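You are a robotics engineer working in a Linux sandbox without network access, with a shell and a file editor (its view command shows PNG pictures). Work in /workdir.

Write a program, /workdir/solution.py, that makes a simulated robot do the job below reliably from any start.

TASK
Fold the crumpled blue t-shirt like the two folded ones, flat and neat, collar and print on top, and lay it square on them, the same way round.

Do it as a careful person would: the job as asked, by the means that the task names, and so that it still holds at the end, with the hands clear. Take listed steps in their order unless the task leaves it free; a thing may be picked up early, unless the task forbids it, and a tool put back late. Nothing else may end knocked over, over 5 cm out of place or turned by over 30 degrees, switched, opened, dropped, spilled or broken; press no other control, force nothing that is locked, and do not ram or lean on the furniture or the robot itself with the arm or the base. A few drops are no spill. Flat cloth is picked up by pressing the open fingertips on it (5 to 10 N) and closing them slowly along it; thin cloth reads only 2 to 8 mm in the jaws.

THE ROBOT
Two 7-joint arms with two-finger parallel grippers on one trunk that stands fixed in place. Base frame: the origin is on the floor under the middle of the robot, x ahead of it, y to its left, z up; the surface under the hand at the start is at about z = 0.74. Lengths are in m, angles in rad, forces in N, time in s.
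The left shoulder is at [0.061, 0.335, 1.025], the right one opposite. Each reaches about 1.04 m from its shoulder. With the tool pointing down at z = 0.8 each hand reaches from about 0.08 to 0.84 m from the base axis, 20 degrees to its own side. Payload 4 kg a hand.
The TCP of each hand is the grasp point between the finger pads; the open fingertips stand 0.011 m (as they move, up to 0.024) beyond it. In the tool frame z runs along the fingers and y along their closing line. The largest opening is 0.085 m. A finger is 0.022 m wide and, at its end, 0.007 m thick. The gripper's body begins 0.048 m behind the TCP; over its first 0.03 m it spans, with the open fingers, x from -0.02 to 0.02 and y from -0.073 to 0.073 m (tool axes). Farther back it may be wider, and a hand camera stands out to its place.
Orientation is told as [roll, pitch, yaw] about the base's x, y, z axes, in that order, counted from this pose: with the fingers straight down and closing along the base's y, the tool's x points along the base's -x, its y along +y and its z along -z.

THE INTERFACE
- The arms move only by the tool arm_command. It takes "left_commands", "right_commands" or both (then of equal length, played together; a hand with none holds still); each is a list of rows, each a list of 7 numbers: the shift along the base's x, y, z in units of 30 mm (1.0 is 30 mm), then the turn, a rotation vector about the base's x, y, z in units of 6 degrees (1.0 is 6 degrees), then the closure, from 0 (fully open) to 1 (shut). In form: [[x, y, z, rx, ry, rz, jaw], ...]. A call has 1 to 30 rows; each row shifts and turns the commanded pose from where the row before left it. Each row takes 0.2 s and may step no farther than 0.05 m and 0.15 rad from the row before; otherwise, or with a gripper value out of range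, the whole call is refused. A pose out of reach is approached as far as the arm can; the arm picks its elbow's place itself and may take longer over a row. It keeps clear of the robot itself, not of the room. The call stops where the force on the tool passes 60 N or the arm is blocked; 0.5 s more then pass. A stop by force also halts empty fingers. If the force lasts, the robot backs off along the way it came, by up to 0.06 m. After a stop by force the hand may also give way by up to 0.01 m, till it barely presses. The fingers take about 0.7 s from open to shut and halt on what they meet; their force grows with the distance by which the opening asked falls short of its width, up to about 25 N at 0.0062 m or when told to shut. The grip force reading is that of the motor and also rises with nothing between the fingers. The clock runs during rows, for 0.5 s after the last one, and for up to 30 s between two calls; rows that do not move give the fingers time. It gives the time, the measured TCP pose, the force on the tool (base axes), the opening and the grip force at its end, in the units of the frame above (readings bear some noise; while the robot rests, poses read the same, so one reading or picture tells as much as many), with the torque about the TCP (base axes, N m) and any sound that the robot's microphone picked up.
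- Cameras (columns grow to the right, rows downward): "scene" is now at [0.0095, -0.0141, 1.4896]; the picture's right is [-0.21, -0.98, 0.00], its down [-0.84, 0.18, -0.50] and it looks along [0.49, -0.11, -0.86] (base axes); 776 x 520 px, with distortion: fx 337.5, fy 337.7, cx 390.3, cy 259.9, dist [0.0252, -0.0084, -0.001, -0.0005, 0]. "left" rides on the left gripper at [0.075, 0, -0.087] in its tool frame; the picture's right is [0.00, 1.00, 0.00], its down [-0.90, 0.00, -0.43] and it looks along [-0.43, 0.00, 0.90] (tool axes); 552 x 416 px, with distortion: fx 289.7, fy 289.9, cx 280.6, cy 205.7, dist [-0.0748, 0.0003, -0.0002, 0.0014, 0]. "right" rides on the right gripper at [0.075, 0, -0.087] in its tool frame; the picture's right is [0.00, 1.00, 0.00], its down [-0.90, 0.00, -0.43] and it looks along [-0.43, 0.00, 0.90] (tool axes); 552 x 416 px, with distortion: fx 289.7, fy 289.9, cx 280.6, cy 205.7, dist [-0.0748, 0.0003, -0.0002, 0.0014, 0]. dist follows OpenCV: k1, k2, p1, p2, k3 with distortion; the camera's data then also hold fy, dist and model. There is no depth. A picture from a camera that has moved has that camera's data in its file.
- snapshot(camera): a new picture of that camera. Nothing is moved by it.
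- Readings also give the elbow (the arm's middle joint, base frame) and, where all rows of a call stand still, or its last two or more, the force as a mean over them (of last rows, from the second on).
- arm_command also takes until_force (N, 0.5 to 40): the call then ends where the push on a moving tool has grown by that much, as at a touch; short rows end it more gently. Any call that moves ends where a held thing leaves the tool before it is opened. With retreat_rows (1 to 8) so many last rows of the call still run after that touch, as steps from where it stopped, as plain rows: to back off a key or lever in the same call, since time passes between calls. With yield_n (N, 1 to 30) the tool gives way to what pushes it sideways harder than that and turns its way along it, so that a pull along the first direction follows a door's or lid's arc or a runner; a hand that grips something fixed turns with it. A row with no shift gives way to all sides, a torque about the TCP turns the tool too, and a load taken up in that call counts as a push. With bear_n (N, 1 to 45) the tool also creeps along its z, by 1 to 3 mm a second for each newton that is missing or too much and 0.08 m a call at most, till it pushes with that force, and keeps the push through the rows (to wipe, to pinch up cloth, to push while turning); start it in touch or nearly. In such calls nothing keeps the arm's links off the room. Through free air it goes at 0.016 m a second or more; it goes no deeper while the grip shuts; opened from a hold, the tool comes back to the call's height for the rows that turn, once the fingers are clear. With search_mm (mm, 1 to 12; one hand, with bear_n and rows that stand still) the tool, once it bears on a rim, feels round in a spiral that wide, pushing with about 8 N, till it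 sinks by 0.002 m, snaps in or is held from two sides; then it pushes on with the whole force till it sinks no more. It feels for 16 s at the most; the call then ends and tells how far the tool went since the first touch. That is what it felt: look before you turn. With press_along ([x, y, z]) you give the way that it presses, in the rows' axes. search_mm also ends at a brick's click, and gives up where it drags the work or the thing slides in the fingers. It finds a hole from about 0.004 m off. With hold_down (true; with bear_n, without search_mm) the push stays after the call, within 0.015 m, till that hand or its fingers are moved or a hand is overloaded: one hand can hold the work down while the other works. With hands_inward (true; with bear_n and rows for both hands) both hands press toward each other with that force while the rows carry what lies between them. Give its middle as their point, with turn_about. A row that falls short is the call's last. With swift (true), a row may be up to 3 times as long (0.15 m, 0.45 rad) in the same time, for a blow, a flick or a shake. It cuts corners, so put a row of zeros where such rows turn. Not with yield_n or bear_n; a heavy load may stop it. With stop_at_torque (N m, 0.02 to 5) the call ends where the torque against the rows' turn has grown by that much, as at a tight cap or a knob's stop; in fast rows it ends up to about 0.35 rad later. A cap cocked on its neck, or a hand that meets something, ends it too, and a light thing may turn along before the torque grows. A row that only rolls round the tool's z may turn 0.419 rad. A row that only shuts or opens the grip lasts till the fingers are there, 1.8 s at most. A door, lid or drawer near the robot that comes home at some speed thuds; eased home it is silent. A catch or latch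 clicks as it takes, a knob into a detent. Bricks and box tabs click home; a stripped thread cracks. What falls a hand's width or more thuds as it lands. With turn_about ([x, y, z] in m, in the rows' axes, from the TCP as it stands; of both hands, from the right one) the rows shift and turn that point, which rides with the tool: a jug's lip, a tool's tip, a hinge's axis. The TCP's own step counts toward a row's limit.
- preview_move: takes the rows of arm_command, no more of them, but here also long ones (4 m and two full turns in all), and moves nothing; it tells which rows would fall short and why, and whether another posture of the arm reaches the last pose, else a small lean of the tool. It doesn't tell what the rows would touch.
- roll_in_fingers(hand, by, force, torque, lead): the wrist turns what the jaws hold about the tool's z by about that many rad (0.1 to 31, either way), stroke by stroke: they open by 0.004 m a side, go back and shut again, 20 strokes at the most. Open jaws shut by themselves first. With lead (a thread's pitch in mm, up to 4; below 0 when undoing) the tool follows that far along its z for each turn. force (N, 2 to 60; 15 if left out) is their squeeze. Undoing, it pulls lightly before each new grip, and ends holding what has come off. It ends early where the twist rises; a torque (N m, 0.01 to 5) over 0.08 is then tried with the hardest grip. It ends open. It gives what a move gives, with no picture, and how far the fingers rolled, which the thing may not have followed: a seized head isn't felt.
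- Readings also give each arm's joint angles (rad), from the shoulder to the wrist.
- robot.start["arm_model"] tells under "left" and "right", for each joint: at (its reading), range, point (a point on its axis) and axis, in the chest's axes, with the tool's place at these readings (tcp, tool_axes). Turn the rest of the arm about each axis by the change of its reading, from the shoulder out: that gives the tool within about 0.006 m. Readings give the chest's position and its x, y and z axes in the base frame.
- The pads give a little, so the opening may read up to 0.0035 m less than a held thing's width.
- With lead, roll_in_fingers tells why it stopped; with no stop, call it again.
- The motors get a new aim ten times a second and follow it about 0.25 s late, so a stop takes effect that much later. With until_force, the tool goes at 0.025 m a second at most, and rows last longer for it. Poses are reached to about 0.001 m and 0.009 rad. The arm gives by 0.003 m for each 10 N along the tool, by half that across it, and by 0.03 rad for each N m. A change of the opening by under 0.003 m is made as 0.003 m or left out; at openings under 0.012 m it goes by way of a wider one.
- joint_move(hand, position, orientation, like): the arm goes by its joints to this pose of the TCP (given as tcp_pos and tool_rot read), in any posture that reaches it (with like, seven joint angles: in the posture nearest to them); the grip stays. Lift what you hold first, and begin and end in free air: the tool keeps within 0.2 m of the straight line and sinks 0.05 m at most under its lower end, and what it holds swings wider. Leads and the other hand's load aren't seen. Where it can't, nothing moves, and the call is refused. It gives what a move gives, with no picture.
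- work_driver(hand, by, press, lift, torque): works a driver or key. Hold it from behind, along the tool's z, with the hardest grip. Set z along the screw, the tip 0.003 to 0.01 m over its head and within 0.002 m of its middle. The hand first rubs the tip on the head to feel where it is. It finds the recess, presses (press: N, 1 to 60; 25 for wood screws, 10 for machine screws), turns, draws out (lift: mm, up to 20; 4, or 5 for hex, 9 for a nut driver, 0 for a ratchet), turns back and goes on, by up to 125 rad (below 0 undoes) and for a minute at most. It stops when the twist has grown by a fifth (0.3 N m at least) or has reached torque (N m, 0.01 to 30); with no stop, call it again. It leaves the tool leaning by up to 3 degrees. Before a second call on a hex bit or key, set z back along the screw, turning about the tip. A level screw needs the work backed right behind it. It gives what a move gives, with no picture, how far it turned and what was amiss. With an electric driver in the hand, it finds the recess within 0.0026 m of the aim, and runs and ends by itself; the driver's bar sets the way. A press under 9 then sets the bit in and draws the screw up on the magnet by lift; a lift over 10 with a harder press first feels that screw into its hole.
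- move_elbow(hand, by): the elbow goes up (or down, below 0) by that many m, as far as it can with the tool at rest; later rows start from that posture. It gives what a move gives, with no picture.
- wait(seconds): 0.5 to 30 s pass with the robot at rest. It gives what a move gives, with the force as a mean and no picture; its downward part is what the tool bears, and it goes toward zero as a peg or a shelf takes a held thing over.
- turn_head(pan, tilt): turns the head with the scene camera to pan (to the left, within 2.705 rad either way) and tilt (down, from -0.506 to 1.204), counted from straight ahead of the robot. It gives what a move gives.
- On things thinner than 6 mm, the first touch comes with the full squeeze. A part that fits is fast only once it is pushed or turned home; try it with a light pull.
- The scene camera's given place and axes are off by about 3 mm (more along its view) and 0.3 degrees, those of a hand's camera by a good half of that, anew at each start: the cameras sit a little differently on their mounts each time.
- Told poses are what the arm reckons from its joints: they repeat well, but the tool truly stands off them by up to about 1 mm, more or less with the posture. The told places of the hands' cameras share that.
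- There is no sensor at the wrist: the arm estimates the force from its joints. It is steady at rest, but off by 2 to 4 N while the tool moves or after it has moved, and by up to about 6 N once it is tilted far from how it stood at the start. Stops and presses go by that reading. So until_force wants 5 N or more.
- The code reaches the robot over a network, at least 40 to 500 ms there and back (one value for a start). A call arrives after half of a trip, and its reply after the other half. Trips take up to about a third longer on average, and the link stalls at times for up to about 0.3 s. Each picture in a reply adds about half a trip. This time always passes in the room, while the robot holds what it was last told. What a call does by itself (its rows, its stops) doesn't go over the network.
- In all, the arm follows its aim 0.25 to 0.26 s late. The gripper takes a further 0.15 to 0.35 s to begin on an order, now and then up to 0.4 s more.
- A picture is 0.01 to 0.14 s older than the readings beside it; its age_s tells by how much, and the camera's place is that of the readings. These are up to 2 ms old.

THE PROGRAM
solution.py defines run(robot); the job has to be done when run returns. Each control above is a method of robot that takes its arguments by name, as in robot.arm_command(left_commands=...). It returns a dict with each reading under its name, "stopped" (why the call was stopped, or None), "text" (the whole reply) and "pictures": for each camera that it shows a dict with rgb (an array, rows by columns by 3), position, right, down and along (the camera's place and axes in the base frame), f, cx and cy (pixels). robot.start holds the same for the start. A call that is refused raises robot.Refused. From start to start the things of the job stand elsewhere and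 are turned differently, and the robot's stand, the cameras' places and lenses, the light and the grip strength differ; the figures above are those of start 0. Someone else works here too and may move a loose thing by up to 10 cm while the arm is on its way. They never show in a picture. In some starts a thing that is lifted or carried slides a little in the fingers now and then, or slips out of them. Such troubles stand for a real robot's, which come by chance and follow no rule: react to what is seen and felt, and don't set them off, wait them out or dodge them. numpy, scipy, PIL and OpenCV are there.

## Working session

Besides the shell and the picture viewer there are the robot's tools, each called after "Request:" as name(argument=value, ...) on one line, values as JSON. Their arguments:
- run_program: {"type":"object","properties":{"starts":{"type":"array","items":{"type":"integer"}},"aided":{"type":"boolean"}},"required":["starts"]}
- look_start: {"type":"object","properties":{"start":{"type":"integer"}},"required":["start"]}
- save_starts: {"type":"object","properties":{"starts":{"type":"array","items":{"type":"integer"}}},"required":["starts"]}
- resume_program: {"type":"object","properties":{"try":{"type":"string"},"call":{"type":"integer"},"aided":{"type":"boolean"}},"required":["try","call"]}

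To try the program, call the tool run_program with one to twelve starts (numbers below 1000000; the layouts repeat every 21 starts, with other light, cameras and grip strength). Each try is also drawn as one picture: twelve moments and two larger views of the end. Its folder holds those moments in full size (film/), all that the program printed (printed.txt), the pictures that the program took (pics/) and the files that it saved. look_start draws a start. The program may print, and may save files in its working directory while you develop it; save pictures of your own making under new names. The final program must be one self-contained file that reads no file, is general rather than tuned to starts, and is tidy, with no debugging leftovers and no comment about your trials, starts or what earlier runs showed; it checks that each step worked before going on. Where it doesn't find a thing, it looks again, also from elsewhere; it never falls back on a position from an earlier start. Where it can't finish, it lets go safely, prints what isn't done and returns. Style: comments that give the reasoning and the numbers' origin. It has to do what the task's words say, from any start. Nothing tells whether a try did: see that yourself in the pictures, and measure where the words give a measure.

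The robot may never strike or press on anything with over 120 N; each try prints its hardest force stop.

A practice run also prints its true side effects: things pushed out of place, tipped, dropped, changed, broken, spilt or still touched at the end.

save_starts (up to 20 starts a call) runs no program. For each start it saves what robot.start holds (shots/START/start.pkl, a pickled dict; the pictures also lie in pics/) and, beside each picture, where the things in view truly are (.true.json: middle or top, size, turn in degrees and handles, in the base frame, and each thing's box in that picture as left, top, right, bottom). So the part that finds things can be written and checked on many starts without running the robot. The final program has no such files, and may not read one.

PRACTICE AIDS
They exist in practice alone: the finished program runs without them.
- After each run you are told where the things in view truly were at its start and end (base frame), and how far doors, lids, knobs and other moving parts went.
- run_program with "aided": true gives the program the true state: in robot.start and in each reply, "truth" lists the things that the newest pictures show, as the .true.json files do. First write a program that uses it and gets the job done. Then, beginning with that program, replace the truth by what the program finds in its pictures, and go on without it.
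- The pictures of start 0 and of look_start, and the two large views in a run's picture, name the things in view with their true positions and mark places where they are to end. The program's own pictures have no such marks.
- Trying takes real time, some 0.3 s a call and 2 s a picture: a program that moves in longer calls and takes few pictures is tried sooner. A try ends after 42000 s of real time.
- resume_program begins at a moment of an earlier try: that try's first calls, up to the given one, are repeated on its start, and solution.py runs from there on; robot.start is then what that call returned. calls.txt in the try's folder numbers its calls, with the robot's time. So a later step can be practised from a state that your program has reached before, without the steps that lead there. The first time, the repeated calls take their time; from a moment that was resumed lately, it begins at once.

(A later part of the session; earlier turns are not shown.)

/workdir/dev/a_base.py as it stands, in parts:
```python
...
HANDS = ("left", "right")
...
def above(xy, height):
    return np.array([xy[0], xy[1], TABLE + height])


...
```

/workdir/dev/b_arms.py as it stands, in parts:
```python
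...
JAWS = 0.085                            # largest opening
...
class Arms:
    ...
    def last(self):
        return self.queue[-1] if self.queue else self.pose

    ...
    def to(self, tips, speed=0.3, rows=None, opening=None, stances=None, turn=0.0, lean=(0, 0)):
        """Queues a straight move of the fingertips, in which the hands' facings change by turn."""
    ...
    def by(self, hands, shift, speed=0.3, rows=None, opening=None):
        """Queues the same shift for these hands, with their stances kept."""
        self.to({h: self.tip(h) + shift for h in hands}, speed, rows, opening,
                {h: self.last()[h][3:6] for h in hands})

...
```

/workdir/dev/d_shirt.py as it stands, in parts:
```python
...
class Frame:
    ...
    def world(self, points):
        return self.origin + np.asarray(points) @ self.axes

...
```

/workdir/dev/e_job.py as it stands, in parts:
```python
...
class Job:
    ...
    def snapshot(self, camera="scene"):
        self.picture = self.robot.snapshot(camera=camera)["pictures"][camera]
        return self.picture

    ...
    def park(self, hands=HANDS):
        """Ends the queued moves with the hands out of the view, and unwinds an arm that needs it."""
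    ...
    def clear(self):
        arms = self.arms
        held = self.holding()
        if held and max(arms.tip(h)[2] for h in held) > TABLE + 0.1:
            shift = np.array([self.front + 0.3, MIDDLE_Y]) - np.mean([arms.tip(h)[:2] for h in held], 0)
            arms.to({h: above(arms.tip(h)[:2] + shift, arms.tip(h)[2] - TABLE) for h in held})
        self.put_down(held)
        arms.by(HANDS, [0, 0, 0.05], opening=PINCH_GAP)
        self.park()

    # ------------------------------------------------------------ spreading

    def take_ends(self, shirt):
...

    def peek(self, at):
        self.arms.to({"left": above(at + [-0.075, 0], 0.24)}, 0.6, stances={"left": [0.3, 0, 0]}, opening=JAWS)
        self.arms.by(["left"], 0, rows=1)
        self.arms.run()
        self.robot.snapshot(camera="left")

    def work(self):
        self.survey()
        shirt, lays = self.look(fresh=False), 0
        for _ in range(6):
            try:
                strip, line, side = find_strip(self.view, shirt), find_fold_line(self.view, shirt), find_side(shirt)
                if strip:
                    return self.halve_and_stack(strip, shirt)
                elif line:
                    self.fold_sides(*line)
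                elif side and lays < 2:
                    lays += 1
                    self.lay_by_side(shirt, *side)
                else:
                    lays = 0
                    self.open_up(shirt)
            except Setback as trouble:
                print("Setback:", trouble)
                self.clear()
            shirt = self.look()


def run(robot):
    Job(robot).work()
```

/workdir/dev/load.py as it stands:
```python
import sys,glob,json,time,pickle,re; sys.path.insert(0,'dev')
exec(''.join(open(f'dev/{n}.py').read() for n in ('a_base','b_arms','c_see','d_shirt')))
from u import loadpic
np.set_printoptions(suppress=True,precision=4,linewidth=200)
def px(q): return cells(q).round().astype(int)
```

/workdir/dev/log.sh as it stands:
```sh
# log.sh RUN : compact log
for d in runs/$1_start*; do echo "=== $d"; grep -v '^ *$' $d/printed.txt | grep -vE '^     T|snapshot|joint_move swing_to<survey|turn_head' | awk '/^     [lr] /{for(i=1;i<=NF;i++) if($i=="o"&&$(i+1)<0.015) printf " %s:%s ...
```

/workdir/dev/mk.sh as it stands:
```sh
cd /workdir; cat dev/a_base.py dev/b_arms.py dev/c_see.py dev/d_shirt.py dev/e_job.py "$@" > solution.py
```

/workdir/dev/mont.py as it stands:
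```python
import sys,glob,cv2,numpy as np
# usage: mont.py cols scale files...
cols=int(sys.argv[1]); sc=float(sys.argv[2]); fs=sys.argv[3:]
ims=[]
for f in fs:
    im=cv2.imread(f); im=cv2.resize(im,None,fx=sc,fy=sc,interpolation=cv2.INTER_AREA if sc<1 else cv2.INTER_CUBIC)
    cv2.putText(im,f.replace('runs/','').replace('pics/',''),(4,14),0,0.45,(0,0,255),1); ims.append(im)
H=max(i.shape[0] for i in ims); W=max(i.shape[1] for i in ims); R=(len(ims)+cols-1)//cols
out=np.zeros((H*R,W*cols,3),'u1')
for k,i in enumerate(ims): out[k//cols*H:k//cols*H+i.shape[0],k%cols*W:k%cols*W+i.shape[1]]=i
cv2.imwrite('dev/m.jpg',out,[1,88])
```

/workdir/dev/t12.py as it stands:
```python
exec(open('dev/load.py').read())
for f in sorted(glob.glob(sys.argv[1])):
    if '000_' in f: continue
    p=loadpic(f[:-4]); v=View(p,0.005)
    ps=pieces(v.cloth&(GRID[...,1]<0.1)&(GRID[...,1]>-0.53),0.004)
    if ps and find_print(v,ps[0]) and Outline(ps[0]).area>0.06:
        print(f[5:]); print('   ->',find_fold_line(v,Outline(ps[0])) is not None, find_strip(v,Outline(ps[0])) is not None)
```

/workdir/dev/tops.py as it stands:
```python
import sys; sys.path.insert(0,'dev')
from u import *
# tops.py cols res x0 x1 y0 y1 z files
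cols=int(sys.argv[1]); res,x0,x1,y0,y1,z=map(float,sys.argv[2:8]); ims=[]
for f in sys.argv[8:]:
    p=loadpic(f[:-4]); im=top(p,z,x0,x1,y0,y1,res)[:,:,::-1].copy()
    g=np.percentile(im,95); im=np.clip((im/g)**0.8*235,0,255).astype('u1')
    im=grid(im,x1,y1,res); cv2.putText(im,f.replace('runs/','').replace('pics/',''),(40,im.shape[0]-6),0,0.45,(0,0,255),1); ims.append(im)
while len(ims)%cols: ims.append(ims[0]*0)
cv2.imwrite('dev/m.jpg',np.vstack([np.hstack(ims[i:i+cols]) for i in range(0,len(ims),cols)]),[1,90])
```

```bash
cd /workdir; python3 - <<'E'
p='dev/e_job.py'; s=open(p).read()
s=s.replace("""        self.park()
        self.snapshot()
        self.peek(pile.origin)
""","""        self.peek()
""")
i=s.index('    def peek'); j=s.index('    def work')
s=s[:i]+'''    def peek(self):
        arms = self.arms
        arms.by(HANDS, [0, 0, 0.06], rows=1)
        self.park(["right"])
        arms.to({"left": above(self.pile.world((0, -0.05)), 0.26)}, 0.6, opening=JAWS, lean=0.35 * self.pile.axes[1],
                turn=self.pile.angle + np.pi / 2 - arms.last()["left"][5])
        arms.by(["left"], 0, rows=1)
        arms.run()
        self.robot.snapshot(camera="left")
        self.park(["left"])
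        self.snapshot()

'''+s[j:]
open(p,'w').write(s)
E
sh dev/mk.sh; python3 dev/fake2.py 0 10 18 19 4 5 2>&1 | grep -v 'side lay' | cut -c1-200; sh dev/mk.sh dev/z_debug.py
```

```text
0 side -1 pile [0.44 0.21] 0
0 side 1 pile [0.44 0.21] 0
    ['fold_sides'] clear 0.051 ['right limit 0.85', 'right limit 0.86', 'right limit 0.87']
    ['park', 'peek'] clear 0.056 ['left j2 0.03 elbow x 0.08']
    ['peek', 'halve_and_stack'] clear 0.344 ['left j2 0.11']
10 side -1 pile [0.51 0.23] 29
10 side 1 pile [0.51 0.23] 29
    ['fold_sides'] clear 0.057 ['right limit 0.86', 'right limit 0.87']
    ['park', 'peek'] clear 0.055 ['left elbow x 0.05']
18 side -1 pile [0.4  0.21] 25
18 side 1 pile [0.4  0.21] 25
    ['fold_sides'] clear 0.059 ['right limit 0.86', 'right limit 0.87']
    ['park', 'peek'] clear 0.06 ['left j2 0.05 elbow x 0.08', 'left j2 0.06 elbow x 0.07', 'left j2 0.07 elbow x 0.07']
    ['peek', 'halve_and_stack'] clear 0.379 ['left j2 0.16']
19 side -1 pile [0.62 0.2 ] -29
19 side 1 pile [0.62 0.2 ] -29
    ['fold_sides'] clear 0.079 ['right limit 0.86']
    ['park', 'peek'] clear 0.019 []
4 side -1 pile [0.71 0.19] -19
4 side 1 pile [0.71 0.19] -19
    ['fold_sides'] clear 0.079 ['right limit 0.86']
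5 side -1 pile [0.68 0.25] 8
5 side 1 pile [0.68 0.25] 8
```

```bash
cd /workdir; python3 - <<'E'
p='dev/e_job.py'; s=open(p).read()
s=s.replace("""        arms.by(HANDS, [0, 0, 0.06], rows=1)
        self.park(["right"])
        arms.to({"left": above(self.pile.world((0, -0.05)), 0.26)}, 0.6, opening=JAWS, lean=0.35 * self.pile.axes[1],
                turn=self.pile.angle + np.pi / 2 - arms.last()["left"][5])
        arms.by(["left"], 0, rows=1)
        arms.run()
""","""        arms.to({"left": above(self.pile.world((0, 0.03)), 0.2), "right": above(self.pile.world((0, -0.25)), 0.2)}, 0.5)
        arms.to({"left": above(self.pile.world((0, -0.05)), 0.26)}, 0.6, opening=JAWS, lean=0.35 * self.pile.axes[1])
        self.park(["right"])
""")
open(p,'w').write(s)
E
sh dev/mk.sh; python3 dev/fake2.py 0 10 18 19 4 5 2>&1 | grep -v 'side lay' | cut -c1-200; sh dev/mk.sh dev/z_debug.py
```

```text
0 side -1 pile [0.44 0.21] 0
0 side 1 pile [0.44 0.21] 0
    ['fold_sides'] clear 0.051 ['right limit 0.85', 'right limit 0.86', 'right limit 0.87']
10 side -1 pile [0.51 0.23] 29
10 side 1 pile [0.51 0.23] 29
    ['fold_sides'] clear 0.057 ['right limit 0.86', 'right limit 0.87']
18 side -1 pile [0.4  0.21] 25
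18 side 1 pile [0.4  0.21] 25
    ['fold_sides'] clear 0.059 ['right limit 0.86', 'right limit 0.87']
19 side -1 pile [0.62 0.2 ] -29
19 side 1 pile [0.62 0.2 ] -29
    ['fold_sides'] clear 0.079 ['right limit 0.86']
    ['park', 'peek'] clear 0.035 []
4 side -1 pile [0.71 0.19] -19
4 side 1 pile [0.71 0.19] -19
    ['fold_sides'] clear 0.079 ['right limit 0.86']
5 side -1 pile [0.68 0.25] 8
5 side 1 pile [0.68 0.25] 8
```

Request:
run_program(starts=[16,10,9,5], aided=true)

```text
start 16: the program ran to its end; ended at 203 s after 55 calls; force stops 0; side effects: none; picture: runs/013_start16/film.png
truly, at the start (base frame, m): blue t-shirt middle [0.611, -0.133, 0.765], its own corners (two of the hem, then the upper outer ends) [[0.546, -0.152, 0.742], [0.616, -0.157, 0.767], [0.568, -0.061, 0.741], [0.61, -0.213, 0.741]], the middle of its top edge [0.66, -0.044, 0.741], 20% lying open; folded blue t-shirt middle [0.688, 0.196, 0.771], turned -114.0 degrees; folded blue t-shirt middle [0.681, 0.195, 0.75], turned -117.0 degrees
truly, at the end (base frame, m): blue t-shirt middle [0.65, -0.098, 0.747], its own corners (two of the hem, then the upper outer ends) [[0.408, -0.032, 0.745], [0.447, -0.124, 0.741], [0.775, -0.073, 0.741], [0.738, -0.165, 0.754]], the middle of its top edge [0.843, -0.061, 0.742], 52% lying open; folded blue t-shirt middle [0.688, 0.196, 0.771], turned -114.0 degrees; folded blue t-shirt middle [0.681, 0.195, 0.75], turned -117.0 degrees

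start 10: the program ran to its end; ended at 118 s after 36 calls; force stops 4, the hardest at 60 N; side effects: none; picture: runs/013_start10/film.png
truly, at the start (base frame, m): blue t-shirt middle [0.421, -0.102, 0.765], its own corners (two of the hem, then the upper outer ends) [[0.354, -0.093, 0.742], [0.416, -0.127, 0.767], [0.411, -0.019, 0.741], [0.388, -0.175, 0.741]], the middle of its top edge [0.502, -0.041, 0.741], 21% lying open; folded blue t-shirt middle [0.514, 0.225, 0.771], turned -59.0 degrees; folded blue t-shirt middle [0.516, 0.214, 0.75], turned -62.0 degrees
truly, at the end (base frame, m): blue t-shirt middle [0.486, -0.238, 0.746], its own corners (two of the hem, then the upper outer ends) [[0.39, -0.426, 0.765], [0.58, -0.457, 0.747], [0.735, -0.167, 0.748], [0.307, -0.116, 0.763]], the middle of its top edge [0.504, -0.047, 0.744], 81% lying open; folded blue t-shirt middle [0.514, 0.225, 0.771], turned -59.0 degrees; folded blue t-shirt middle [0.516, 0.214, 0.75], turned -62.0 degrees

start 9: the program ran to its end; ended at 162 s after 42 calls; force stops 0; side effects: none; picture: runs/013_start9/film.png
truly, at the start (base frame, m): blue t-shirt middle [0.516, -0.107, 0.765], its own corners (two of the hem, then the upper outer ends) [[0.454, -0.081, 0.742], [0.505, -0.129, 0.767], [0.527, -0.024, 0.741], [0.466, -0.169, 0.741]], the middle of its top edge [0.61, -0.068, 0.741], 21% lying open; folded blue t-shirt middle [0.442, 0.222, 0.771], turned -75.0 degrees; folded blue t-shirt middle [0.444, 0.22, 0.75], turned -78.0 degrees
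truly, at the end (base frame, m): blue t-shirt middle [0.674, -0.176, 0.748], its own corners (two of the hem, then the upper outer ends) [[0.839, -0.009, 0.746], [0.577, 0.005, 0.75], [0.435, -0.219, 0.748], [0.871, -0.308, 0.748]], the middle of its top edge [0.666, -0.341, 0.742], 75% lying open; folded blue t-shirt middle [0.442, 0.222, 0.771], turned -75.0 degrees; folded blue t-shirt middle [0.444, 0.22, 0.75], turned -78.0 degrees

start 5: the program ran to its end; ended at 150 s after 49 calls; force stops 0; side effects: none; picture: runs/013_start5/film.png
truly, at the start (base frame, m): blue t-shirt middle [0.681, -0.101, 0.765], its own corners (two of the hem, then the upper outer ends) [[0.62, -0.13, 0.742], [0.69, -0.124, 0.767], [0.628, -0.037, 0.741], [0.693, -0.18, 0.741]], the middle of its top edge [0.716, -0.006, 0.741], 20% lying open; folded blue t-shirt middle [0.685, 0.242, 0.771], turned -82.0 degrees; folded blue t-shirt middle [0.687, 0.239, 0.75], turned -84.0 degrees; hub axle middle [0.225, -0.58, 0.833], turned 180.0 degrees
truly, at the end (base frame, m): blue t-shirt middle [0.816, -0.178, 0.746], its own corners (two of the hem, then the upper outer ends) [[0.863, 0.073, 0.749], [0.716, -0.155, 0.755], [0.824, -0.404, 0.761], [0.651, -0.046, 0.748]], the middle of its top edge [0.711, -0.299, 0.742], 57% lying open; folded blue t-shirt middle [0.685, 0.242, 0.771], turned -82.0 degrees; folded blue t-shirt middle [0.687, 0.239, 0.75], turned -84.0 degrees
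```

```bash
cd /workdir; sh dev/log.sh 013 | cut -c1-200
```

```text
=== runs/013_start10

pile [0.513 0.227] 29.399504655007206 front 0.18999999999999906
#5 [26.1] pinch<take_ends 11  r:0.0053/5.2
#6 [30.9] take_ends<open_up 16  r:0.0023/26.2
#8 [39.0] pinch<take_ends 11  l:0.0044/6.6
#9 [42.1] stretch_and_lay<open_up 7  l:0.0044/6.2 r:0.0023/25.3
#10 [44.9] stretch_and_lay<open_up 7 stopped in row 6 (left hand): ; the commanded pose now l l:0.004/26.4 r:0.0023/25.7
span 0.47720781121470646
#11 [48.5] stretch_and_lay<open_up 13  l:0.0036/26.1 r:0.0023/25.6
#13 [51.3] open_up 4 
#15 [59.8] pinch<pinch_corners 11  r:0.0053/5.5
#16 [64.3] stretch_and_lay<open_up 14  l:0.0036/25.6 r:0.004/2.7
#17 [66.4] stretch_and_lay<open_up 17 stopped in row 4 (right hand): the held thing left the tool; the commanded pose is now the measured one l:0.0036/25.4 r:0.0/21.1
     !! stopped in row 4 (right hand): the held thing left the tool; the commanded pose is now the measured one
span 0.2692136939804132
#18 [70.5] stretch_and_lay<open_up 12  l:0.0036/25.5 r:0.0/21.1
Setback: the cloth is not in the fingers
#19 [74.7] park<clear 9 
#21 [77.5] pinch<pinch_corners 12 stopped in row 7 (right hand): the force on the tool passed its limit at 60 N (the readings are from after the 
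Setback: a move was cut short
#22 [81.3] park<clear 10 
#24 [84.1] pinch<pinch_corners 12 stopped in row 7 (right hand): the force on the tool passed its limit at 60 N (the readings are from after the 
Setback: a move was cut short
#25 [87.2] park<clear 10 
#27 [89.9] pinch<take_ends 11 stopped in row 6 (right hand): the force on the tool passed its limit at 60 N (the readings are from after the stop
Setback: a move was cut short
#28 [93.5] park<clear 9 
#30 [96.3] pinch<pinch_corners 12 stopped in row 7 (right hand): the force on the tool passed its limit at 60 N (the readings are from after the 
Setback: a move was cut short
#31 [99.6] park<clear 10 
#33 [104.9] pinch<pinch_corners 12  l:0.0036/26.0 r:0.004/25.7
side lay -1.0 ink 0 span 0.3208356701505298
#34 [113.2] lay_by_side 30  l:0.0032/26.3 r:0.004/25.6
#35 [117.3] park<lay_by_side 11 
=== runs/013_start16

pile [0.684 0.197] -24.219476854550233 front 0.39399999999999924
#5 [26.0] pinch<take_ends 11  r:0.0043/7.0
#6 [30.7] take_ends<open_up 16  r:0.0023/42.7
#8 [38.7] pinch<take_ends 11  l:0.0043/9.3
#9 [41.7] stretch_and_lay<open_up 7  l:0.0036/4.8 r:0.0023/42.7
#10 [44.4] stretch_and_lay<open_up 8 stopped in row 6 (left hand): ; the commanded pose now l l:0.004/6.7 r:0.0023/43.0
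span 0.45756092994632586
#11 [48.0] stretch_and_lay<open_up 13  l:0.004/5.8 r:0.0023/43.3
#13 [51.4] open_up 4 
#15 [59.5] pinch<pinch_corners 10  l:0.0029/15.0 r:0.004/9.0
side lay -1.0 ink 149 span 0.29405635196671925
#16 [66.7] lay_by_side 27  l:0.0023/14.1 r:0.004/7.6
#17 [70.2] park<lay_by_side 6 
body 1 [0.618 0.042] -87.7 gaps [0.016 0.007] ends [0.015 0.08  0.376 0.104] len 0.362 wheel [0.276 0.019] -10.4 area 0.1265
body -1 [0.667 0.041] -93.2 gaps [0.012 0.018] ends [0.037 0.09  0.382 0.099] len 0.344 wheel [0.274 0.004] -4.9 area 0.1265
#19 [78.5] pinch<pinch_corners 11  l:0.0036/9.7 r:0.004/13.6
side lay -1.0 ink 433 span 0.311083635166608
#20 [85.5] lay_by_side 29  l:0.0032/8.2 r:0.004/12.9
#21 [88.8] park<lay_by_side 6 
body 1 [0.632 0.049] -88.6 gaps [0.016 0.007] ends [0.015 0.078 0.379 0.101] len 0.364 wheel [0.282 0.013] -9.6 area 0.1297
body -1 [0.654 0.046] -90.2 gaps [0.005 0.012] ends [0.043 0.091 0.381 0.1  ] len 0.338 wheel [0.279 0.002] -8.1 area 0.1297
#23 [96.9] pinch<take_ends 10  r:0.0043/9.4
#24 [102.0] take_ends<open_up 17  r:0.004/9.2
#26 [109.8] pinch<take_ends 10  l:0.0036/10.1
#27 [112.8] stretch_and_lay<open_up 7  l:0.0036/9.5 r:0.004/9.4
#28 [115.9] stretch_and_lay<open_up 5 stopped in row 5 (left hand): ; the commanded pose now l:0.004/11.3 r:0.0043/10.5
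span 0.5155286737357943
#29 [119.0] stretch_and_lay<open_up 11  l:0.0036/9.2 r:0.004/9.7
#31 [121.8] open_up 4 
#33 [129.9] pinch<pinch_corners 11  l:0.0029/8.9
#34 [133.0] stretch_and_lay<open_up 10  l:0.0029/8.1 r:0.0036/8.1
#35 [135.9] stretch_and_lay<open_up 17 stopped in row 6 (right hand): ; the commanded pose n l:0.0029/8.4 r:0.004/8.6
span 0.30277062436054025
#36 [139.0] stretch_and_lay<open_up 11  l:0.0029/8.9 r:0.004/8.8
#38 [141.7] open_up 5 
#40 [146.9] pinch<pinch_corners 11  r:0.0049/42.8
#41 [150.4] stretch_and_lay<open_up 13  l:0.0029/9.0 r:0.0043/43.2
#42 [152.5] stretch_and_lay<open_up 10 stopped in row 4 (right hand): ; the commanded pose n l:0.0032/10.1 r:0.0043/42.3
span 0.39206986333773997
#43 [155.6] stretch_and_lay<open_up 11  l:0.0029/8.9 r:0.0043/42.9
#44 [158.9] open_up 5 
#46 [166.9] pinch<pinch_corners 10  l:0.0043/15.1 r:0.0029/15.9
side lay 1.0 ink 0 span 0.3153650615871377
#47 [174.7] lay_by_side 30  l:0.004/13.3 r:0.0029/15.5
#48 [178.5] park<lay_by_side 7 
body 1 [ 0.682 -0.45 ] 76.2 gaps [0.01 0.01] ends [0.013 0.089 0.376 0.109] len 0.363 wheel [0.284 0.02 ] -8.0 area 0.1288
body -1 [ 0.667 -0.447] 73.6 gaps [0.017 0.016] ends [0.053 0.096 0.377 0.1  ] len 0.324 wheel [ 0.284 -0.018] -5.4 area 0.1288
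#50 [187.3] pinch<fold_sides 12  l:0.0036/11.5 r:0.004/9.7
#51 [193.4] fold_sides 21  l:0.0032/9.5 r:0.004/8.9
#53 [198.7] fold_sides 16  l:0.0032/9.4 r:0.004/9.2
#54 [202.6] park<fold_sides 8 
=== runs/013_start5

pile [0.683 0.244] 7.220979172498496 front 0.49599999999999933
#5 [25.6] pinch<take_ends 11  r:0.004/4.8
#6 [29.4] take_ends<open_up 16  r:0.0021/27.7
#8 [37.3] pinch<take_ends 10  l:0.004/5.1
#9 [39.5] stretch_and_lay<open_up 7  l:0.0036/4.2 r:0.0021/27.6
#10 [42.4] stretch_and_lay<open_up 7 stopped in row 7 (right hand): ; the commanded pose now  l:0.004/5.2 r:0.0025/28.4
span 0.4891804856625238
#11 [45.4] stretch_and_lay<open_up 11  l:0.0036/4.9 r:0.0025/28.2
#13 [47.7] open_up 4 
strip [ 0.796 -0.007] -85.1 [ 0.113  0.109  0.109  0.109  0.104  0.103  0.099  0.105  0.104 -0.101 -0.141 -0.134 -0.115 -0.091 -0.069 -0.098 -0.12  -0.129] hem -0.053 whe
#15 [55.6] pinch<pinch_corners 10  l:0.0029/4.4 r:0.0044/6.6
side lay -1.0 ink 109 span 0.27663149725643743
#16 [61.5] lay_by_side 25  l:0.0025/3.5 r:0.004/6.5
#17 [63.9] park<lay_by_side 6 
body 1 [0.724 0.041] -81.8 gaps [0.003 0.007] ends [0.023 0.09  0.371 0.088] len 0.349 wheel [0.294 0.011] 4.6 area 0.1287
body -1 [0.751 0.037] -83.0 gaps [0.007 0.005] ends [0.021 0.088 0.363 0.119] len 0.344 wheel [0.287 0.009] 5.8 area 0.1287
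#19 [71.7] pinch<pinch_corners 10  l:0.0036/27.7 r:0.0044/8.5
side lay -1.0 ink 330 span 0.31148725829403906
#20 [78.2] lay_by_side 27  l:0.0036/27.5 r:0.004/7.5
#21 [81.4] park<lay_by_side 6 
body 1 [0.671 0.043] -65.3 gaps [0.009 0.015] ends [0.051 0.104 0.369 0.103] len 0.318 wheel [ 0.265 -0.035] 7.8 area 0.1231
body -1 [0.68  0.065] -65.9 gaps [0.024 0.012] ends [0.053 0.077 0.384 0.09 ] len 0.331 wheel [0.281 0.05 ] 8.4 area 0.1231
#23 [89.2] pinch<take_ends 10  r:0.0047/4.1
#24 [93.2] take_ends<open_up 17  r:0.0044/3.8
#26 [96.6] pinch<take_ends 10  l:0.0025/27.9
#27 [99.4] stretch_and_lay<open_up 7  l:0.0025/28.1 r:0.0047/4.4
#28 [102.3] stretch_and_lay<open_up 6 stopped in row 6 (right hand): ; the commanded pose no l:0.0029/27.7 r:0.0036/28.1
span 0.5115002235271982
#29 [105.3] stretch_and_lay<open_up 11  l:0.0025/28.0 r:0.0036/27.9
#31 [108.5] open_up 4 
#33 [113.4] pinch<take_ends 13  r:0.0036/27.9
#34 [115.0] take_ends<open_up 17 stopped in row 4 (right hand): the arm was blocked (hand on the other arm); the commanded pose is now the measur r:0.0036/28.3
Setback: a move was cut short
#35 [120.0] park<clear 18 stopped in row 15 (left hand): the arm was blocked (hand on the other arm); the commanded pose is now the measured one
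     !! right hand out of reach, approached as far as the arm can: row 14 (row 14: the arm would meet the other arm; short by 0.051 m and 0.105 rad)
#36 [121.0] park<clear 2 
#37 [124.2] joint_move swing_to<park<clear  
#38 [128.5] joint_move swing_to<park<clear  
#40 [131.8] pinch<take_ends 11  r:0.0021/27.9
#41 [136.1] take_ends<open_up 18  r:0.0021/27.5
#43 [139.5] pinch<take_ends 10  l:0.004/28.0
#44 [141.8] stretch_and_lay<open_up 7  l:0.004/27.3 r:0.0021/28.1
#45 [144.1] stretch_and_lay<open_up 5  l:0.004/27.9 r:0.0021/28.0
span 0.525
#46 [147.0] stretch_and_lay<open_up 11  l:0.004/27.9 r:0.0021/28.2
#48 [149.5] open_up 4 
=== runs/013_start9

pile [0.448 0.226] 13.984722555857056 front 0.2479999999999991
#5 [25.6] pinch<take_ends 11  r:0.004/4.1
#6 [30.2] take_ends<open_up 16  r:0.0023/37.9
#8 [33.7] pinch<take_ends 11  l:0.0029/38.0
#9 [36.6] stretch_and_lay<open_up 7  l:0.0023/38.1 r:0.0023/38.0
#10 [39.2] stretch_and_lay<open_up 6 stopped in row 5 (left hand): ; the commanded pose now l l:0.0029/37.6 r:0.0023/38.2
span 0.4812728288700405
#11 [43.0] stretch_and_lay<open_up 13  l:0.0023/38.1 r:0.0023/37.9
#13 [45.4] open_up 4 
#15 [53.5] pinch<pinch_corners 10  l:0.0036/12.7 r:0.0043/9.2
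side lay -1.0 ink 86 span 0.2866611195995322
#16 [60.5] lay_by_side 26  l:0.0032/11.4 r:0.004/7.2
#17 [64.0] park<lay_by_side 7 
body 1 [0.504 0.045] -83.9 gaps [0.019 0.004] ends [0.018 0.087 0.381 0.09 ] len 0.363 wheel [0.278 0.001] -5.5 area 0.134
body -1 [0.536 0.039] -88.8 gaps [0.008 0.014] ends [0.03  0.088 0.38  0.098] len 0.35 wheel [0.27  0.007] -0.6 area 0.134
#19 [72.2] pinch<pinch_corners 11  l:0.0036/9.0 r:0.004/14.1
side lay -1.0 ink 498 span 0.31318061817598725
#20 [79.8] lay_by_side 29  l:0.0032/9.1 r:0.004/13.8
#21 [83.4] park<lay_by_side 7 
body 1 [0.505 0.048] -85.8 gaps [0.016 0.006] ends [0.022 0.09  0.375 0.095] len 0.354 wheel [0.274 0.004] -3.6 area 0.1323
body -1 [0.534 0.044] -89.8 gaps [0.011 0.017] ends [0.028 0.088 0.378 0.096] len 0.351 wheel [0.269 0.006] 0.4 area 0.1323
#23 [91.5] pinch<take_ends 11  r:0.0043/12.5
#24 [96.6] take_ends<open_up 17  r:0.0043/12.5
#26 [104.5] pinch<take_ends 11  l:0.0049/6.1
#27 [107.4] stretch_and_lay<open_up 7  l:0.0029/38.2 r:0.0043/11.6
#28 [110.1] stretch_and_lay<open_up 6 stopped in row 6 (left hand): ; the commanded pose now l:0.0029/37.9 r:0.0043/12.0
span 0.5014319376315589
#29 [113.5] stretch_and_lay<open_up 13  l:0.0029/37.9 r:0.0043/11.8
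#31 [116.8] open_up 4 
#33 [125.2] pinch<pinch_corners 11  l:0.0036/5.0 r:0.004/14.3
side lay 1.0 ink 0 span 0.23472282603526884
#34 [133.6] lay_by_side 30  l:0.0036/4.4 r:0.0036/12.3
#35 [136.3] lay_by_side 6  l:0.0036/4.5 r:0.0036/11.5
#36 [139.9] park<lay_by_side 6 
#38 [148.2] pinch<pinch_corners 11  l:0.0049/8.7 r:0.004/10.6
side lay 1.0 ink 389 span 0.2866923500180816
#39 [156.3] lay_by_side 30  l:0.0043/7.9 r:0.004/9.5
#40 [159.5] lay_by_side 8  l:0.0043/7.3 r:0.0036/9.8
#41 [162.2] park<lay_by_side 6 
```

View /workdir/runs/013_start10/film.png

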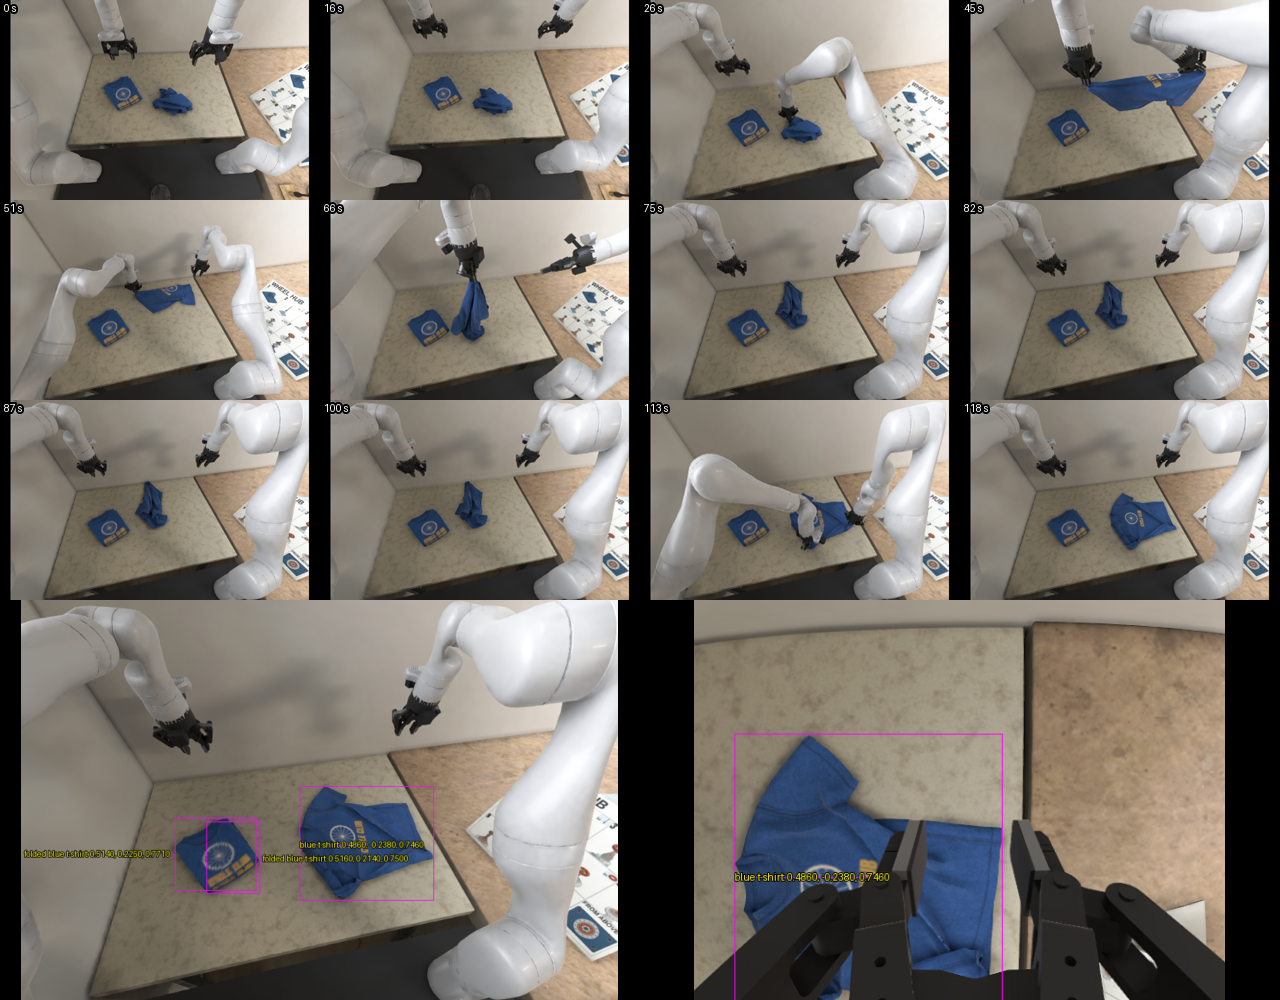

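```bash
cd /workdir; grep -A3 -E '^#(21|24|27|33) ' runs/013_start10/printed.txt | cut -c1-330; grep -A3 -E '^#(31|33|34|35) ' runs/013_start5/printed.txt | cut -c1-200; for k in 16 9 5 10; do ls runs/013_start$k/pics/*scene.png | xargs -n1 basename | tr '\n' ' '; echo; done
```

```text
#21 [1009s t=77.5] arm_command play<pinch<pinch_corners 12 stopped in row 7 (right hand): the force on the tool passed its limit at 60 N (the readings are from after the stop); the commanded pose is now the measured one
     l [0.588 0.033 0.789] face -1.28 z 0.01,-0.05 F [-0.3, 0.4, -3.1] o 0.0403 0.1 elb [0.38 0.23 1.28]
     r [ 0.887 -0.076  0.801] face 0.02 z 0.56,0.01 F [-0.6, 1.0, -0.5] o 0.0399 0.0 elb [ 0.4  -0.13  1.16]
Setback: a move was cut short
--
#24 [1038s t=84.1] arm_command play<pinch<pinch_corners 12 stopped in row 7 (right hand): the force on the tool passed its limit at 60 N (the readings are from after the stop); the commanded pose is now the measured one
     l [0.59  0.039 0.808] face -1.18 z 0.02,0.00 F [-0.6, -1.3, -3.1] o 0.0399 0.0 elb [0.37 0.22 1.29]
     r [ 0.884 -0.086  0.809] face 0.14 z 0.54,0.07 F [-0.4, -0.5, -0.1] o 0.0403 0.0 elb [ 0.41 -0.15  1.18]
Setback: a move was cut short
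--
#27 [1059s t=89.9] arm_command play<pinch<take_ends 11 stopped in row 6 (right hand): the force on the tool passed its limit at 60 N (the readings are from after the stop); the commanded pose is now the measured one
     r [ 0.887 -0.078  0.794] face 0.02 z 0.56,0.00 F [-1.0, 1.9, 0.8] o 0.0399 0.0 elb [ 0.4  -0.12  1.16]
Setback: a move was cut short
#28 [1066s t=93.5] arm_command park<clear<work 9 
--
#33 [1155s t=104.9] arm_command play<pinch<pinch_corners 12 
     l [0.591 0.037 0.742] face -1.27 z 0.02,-0.06 F [1.9, 0.2, 5.6] o 0.0036 26.0 elb [0.39 0.21 1.26]
     r [ 0.89  -0.077  0.747] face 0.02 z 0.57,0.02 F [-2.0, 2.7, 2.9] o 0.004 25.7 elb [ 0.41 -0.12  1.13]
side lay -1.0 ink 0 span 0.3208356701505298
#31 [1467s t=108.5] arm_command play<open_up<work 4 
     l [0.877 0.047 0.852] face -0.08 z 0.53,-0.07 F [0.0, -0.8, 0.1] o 0.0405 0.0 elb [0.42 0.18 1.2 ]
     r [ 0.875 -0.467  0.855] face -0.03 z 0.39,-0.15 F [0.6, 1.0, -3.4] o 0.0405 0.1 elb [ 0.44 -0.37  1.21]
#32 [1468s t=None] snapshot snapshot<look<work  
--
#33 [1517s t=113.4] arm_command play<pinch<take_ends 13 
     r [0.902 0.059 0.752] face 1.06 z 0.45,0.79 F [0.9, -3.2, 4.9] o 0.0036 27.9 elb [ 0.48 -0.32  0.99]
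#34 [1544s t=115.0] arm_command play<take_ends<open_up 17 stopped in row 4 (right hand): the arm was blocked (hand on the other arm); the commanded pose is now the measured one
     r [0.844 0.041 0.775] face 0.95 z 0.37,0.77 F [1.2, -7.6, -2.9] o 0.0036 28.3 elb [ 0.48 -0.37  1.08]
Setback: a move was cut short
#35 [1612s t=120.0] arm_command park<clear<work 18 stopped in row 15 (left hand): the arm was blocked (hand on the other arm); the commanded pose is now the measured one
     l [0.843 0.11  0.957] face -0.11 z 0.53,-0.16 F [0.8, 0.8, 0.3] o 0.0405 0.0 elb [0.37 0.26 1.3 ]
     r [ 0.837 -0.04   0.923] face 0.42 z 0.74,-0.22 F [1.9, -0.3, -2.1] o 0.0405 0.1 elb [ 0.29 -0.02  1.2 ]
     !! right hand out of reach, approached as far as the arm can: row 14 (row 14: the arm would meet the other arm; short by 0.051 m and 0.105 rad)
000_scene.png 006_scene.png 010_scene.png 017_scene.png 019_scene.png 025_scene.png 031_scene.png 035_scene.png 042_scene.png 044_scene.png 051_scene.png 053_scene.png 061_scene.png 066_scene.png 070_scene.png 073_scene.png 
000_scene.png 006_scene.png 010_scene.png 017_scene.png 019_scene.png 025_scene.png 031_scene.png 036_scene.png 043_scene.png 045_scene.png 052_scene.png 059_scene.png 
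000_scene.png 006_scene.png 010_scene.png 017_scene.png 019_scene.png 025_scene.png 031_scene.png 035_scene.png 042_scene.png 044_scene.png 053_scene.png 057_scene.png 063_scene.png 065_scene.png 
000_scene.png 006_scene.png 010_scene.png 017_scene.png 019_scene.png 028_scene.png 032_scene.png 036_scene.png 040_scene.png 044_scene.png 049_scene.png 
```

```bash
cd /workdir; R=runs/013_start; python3 dev/tops.py 5 0.0018 0.25 1.05 -0.52 0.14 0.745 ${R}16/pics/{019,025,031,044,066}_scene.png ${R}9/pics/{019,025,031,052,059}_scene.png ${R}5/pics/{019,025,031,044,065}_scene.png
```

```text
(no output)
```

View /workdir/dev/m.jpg

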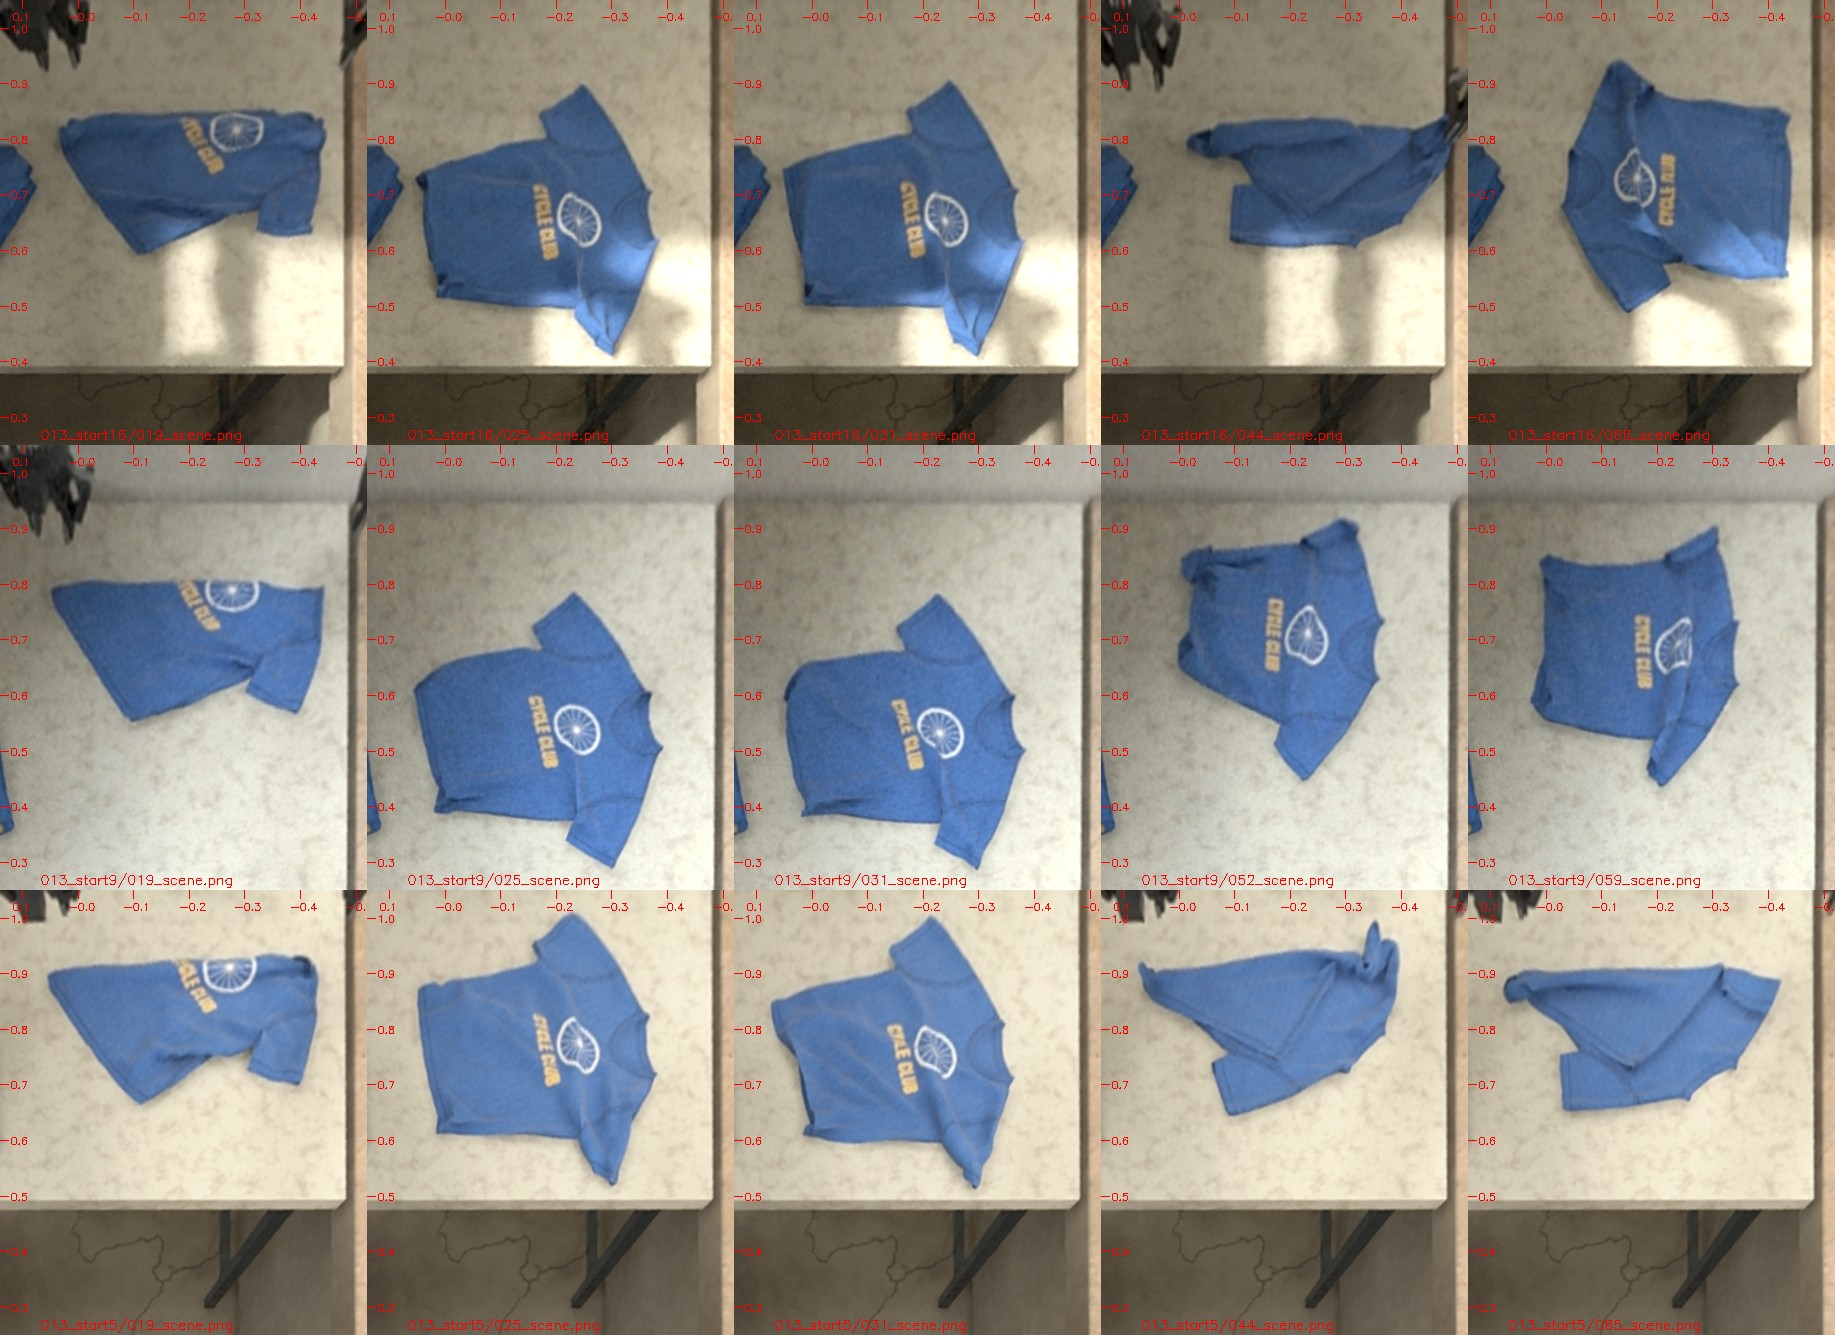

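```bash
cd /workdir; R=runs/013_start; python3 dev/tops.py 3 0.001 0.3 0.95 -0.4 0.15 0.75 ${R}16/pics/{066,073}_scene.png ${R}10/pics/019_scene.png; python3 dev/t12.py 'runs/013_start16/pics/073_scene.png'; grep -A12 -E '^#(50) ' runs/013_start16/printed.txt | cut -c1-250; cp dev/m.jpg dev/m1.jpg; python3 dev/mont.py 2 1 ${R}16/pics/070_scene.png ${R}16/film/11*.png
```

```text
013_start16/pics/073_scene.png
strip [ 0.4224 -0.0882] -1.8 [ 0.0901  0.089   0.0879  0.0875  0.0887  0.0896  0.089   0.0921  0.0972 -0.086  -0.0856 -0.0879 -0.0892 -0.0934 -0.0947 -0.0939 -0.0927 -0.0896] hem -0.018 wheel [0.2962 0.0184] 7.2 area 0.0755
   -> False True
#50 [2787s t=187.3] arm_command play<pinch<fold_sides 12 
     l [ 0.667 -0.061  0.744] face 1.39 z -0.06,-0.29 F [-1.4, 0.6, 3.7] o 0.0036 11.5 elb [0.4  0.11 1.15]
     r [ 0.602 -0.417  0.742] face 1.39 z 0.01,-0.01 F [0.1, 0.8, 10.2] o 0.004 9.7 elb [ 0.36 -0.5   1.26]
#51 [2901s t=193.4] arm_command play<fold_sides<work 21 
     l [ 0.815 -0.049  1.091] face -0.13 z 0.58,-0.36 F [1.8, 0.7, -1.0] o 0.0032 9.5 elb [0.32 0.16 1.31]
     r [ 0.431 -0.05   1.088] face -0.00 z -0.08,-0.00 F [-0.1, 1.0, 0.2] o 0.004 8.9 elb [ 0.25 -0.28  1.4 ]
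#52 [2906s t=None] snapshot snapshot<fold_sides<work  
     T [[0.405, -0.053, 1.061], [0.453, -0.057, 0.86], [0.78, -0.087, 0.791], [0.737, -0.032, 0.932]] [0.834, -0.072, 1.05] 0.15 1.109 box [[0.832, -0.048, 1.104], [0.401, -0.045, 1.056], [0.408, -0.058, 1.07], [0.844, -0.094, 1.002]]
     T pile [0.688, 0.196, 0.771] -114.0
     T pile [0.681, 0.195, 0.75] -117.0
#53 [2998s t=198.7] arm_command play<fold_sides<work 16 
     l [ 0.812 -0.014  0.755] face -0.07 z 0.30,-0.38 F [1.1, 0.1, 0.0] o 0.0032 9.4 elb [0.43 0.18 1.16]
     r [ 0.434 -0.014  0.753] face -0.01 z 0.07,-0.24 F [-0.7, 0.2, 0.6] o 0.004 9.2 elb [ 0.31 -0.14  1.3 ]
```

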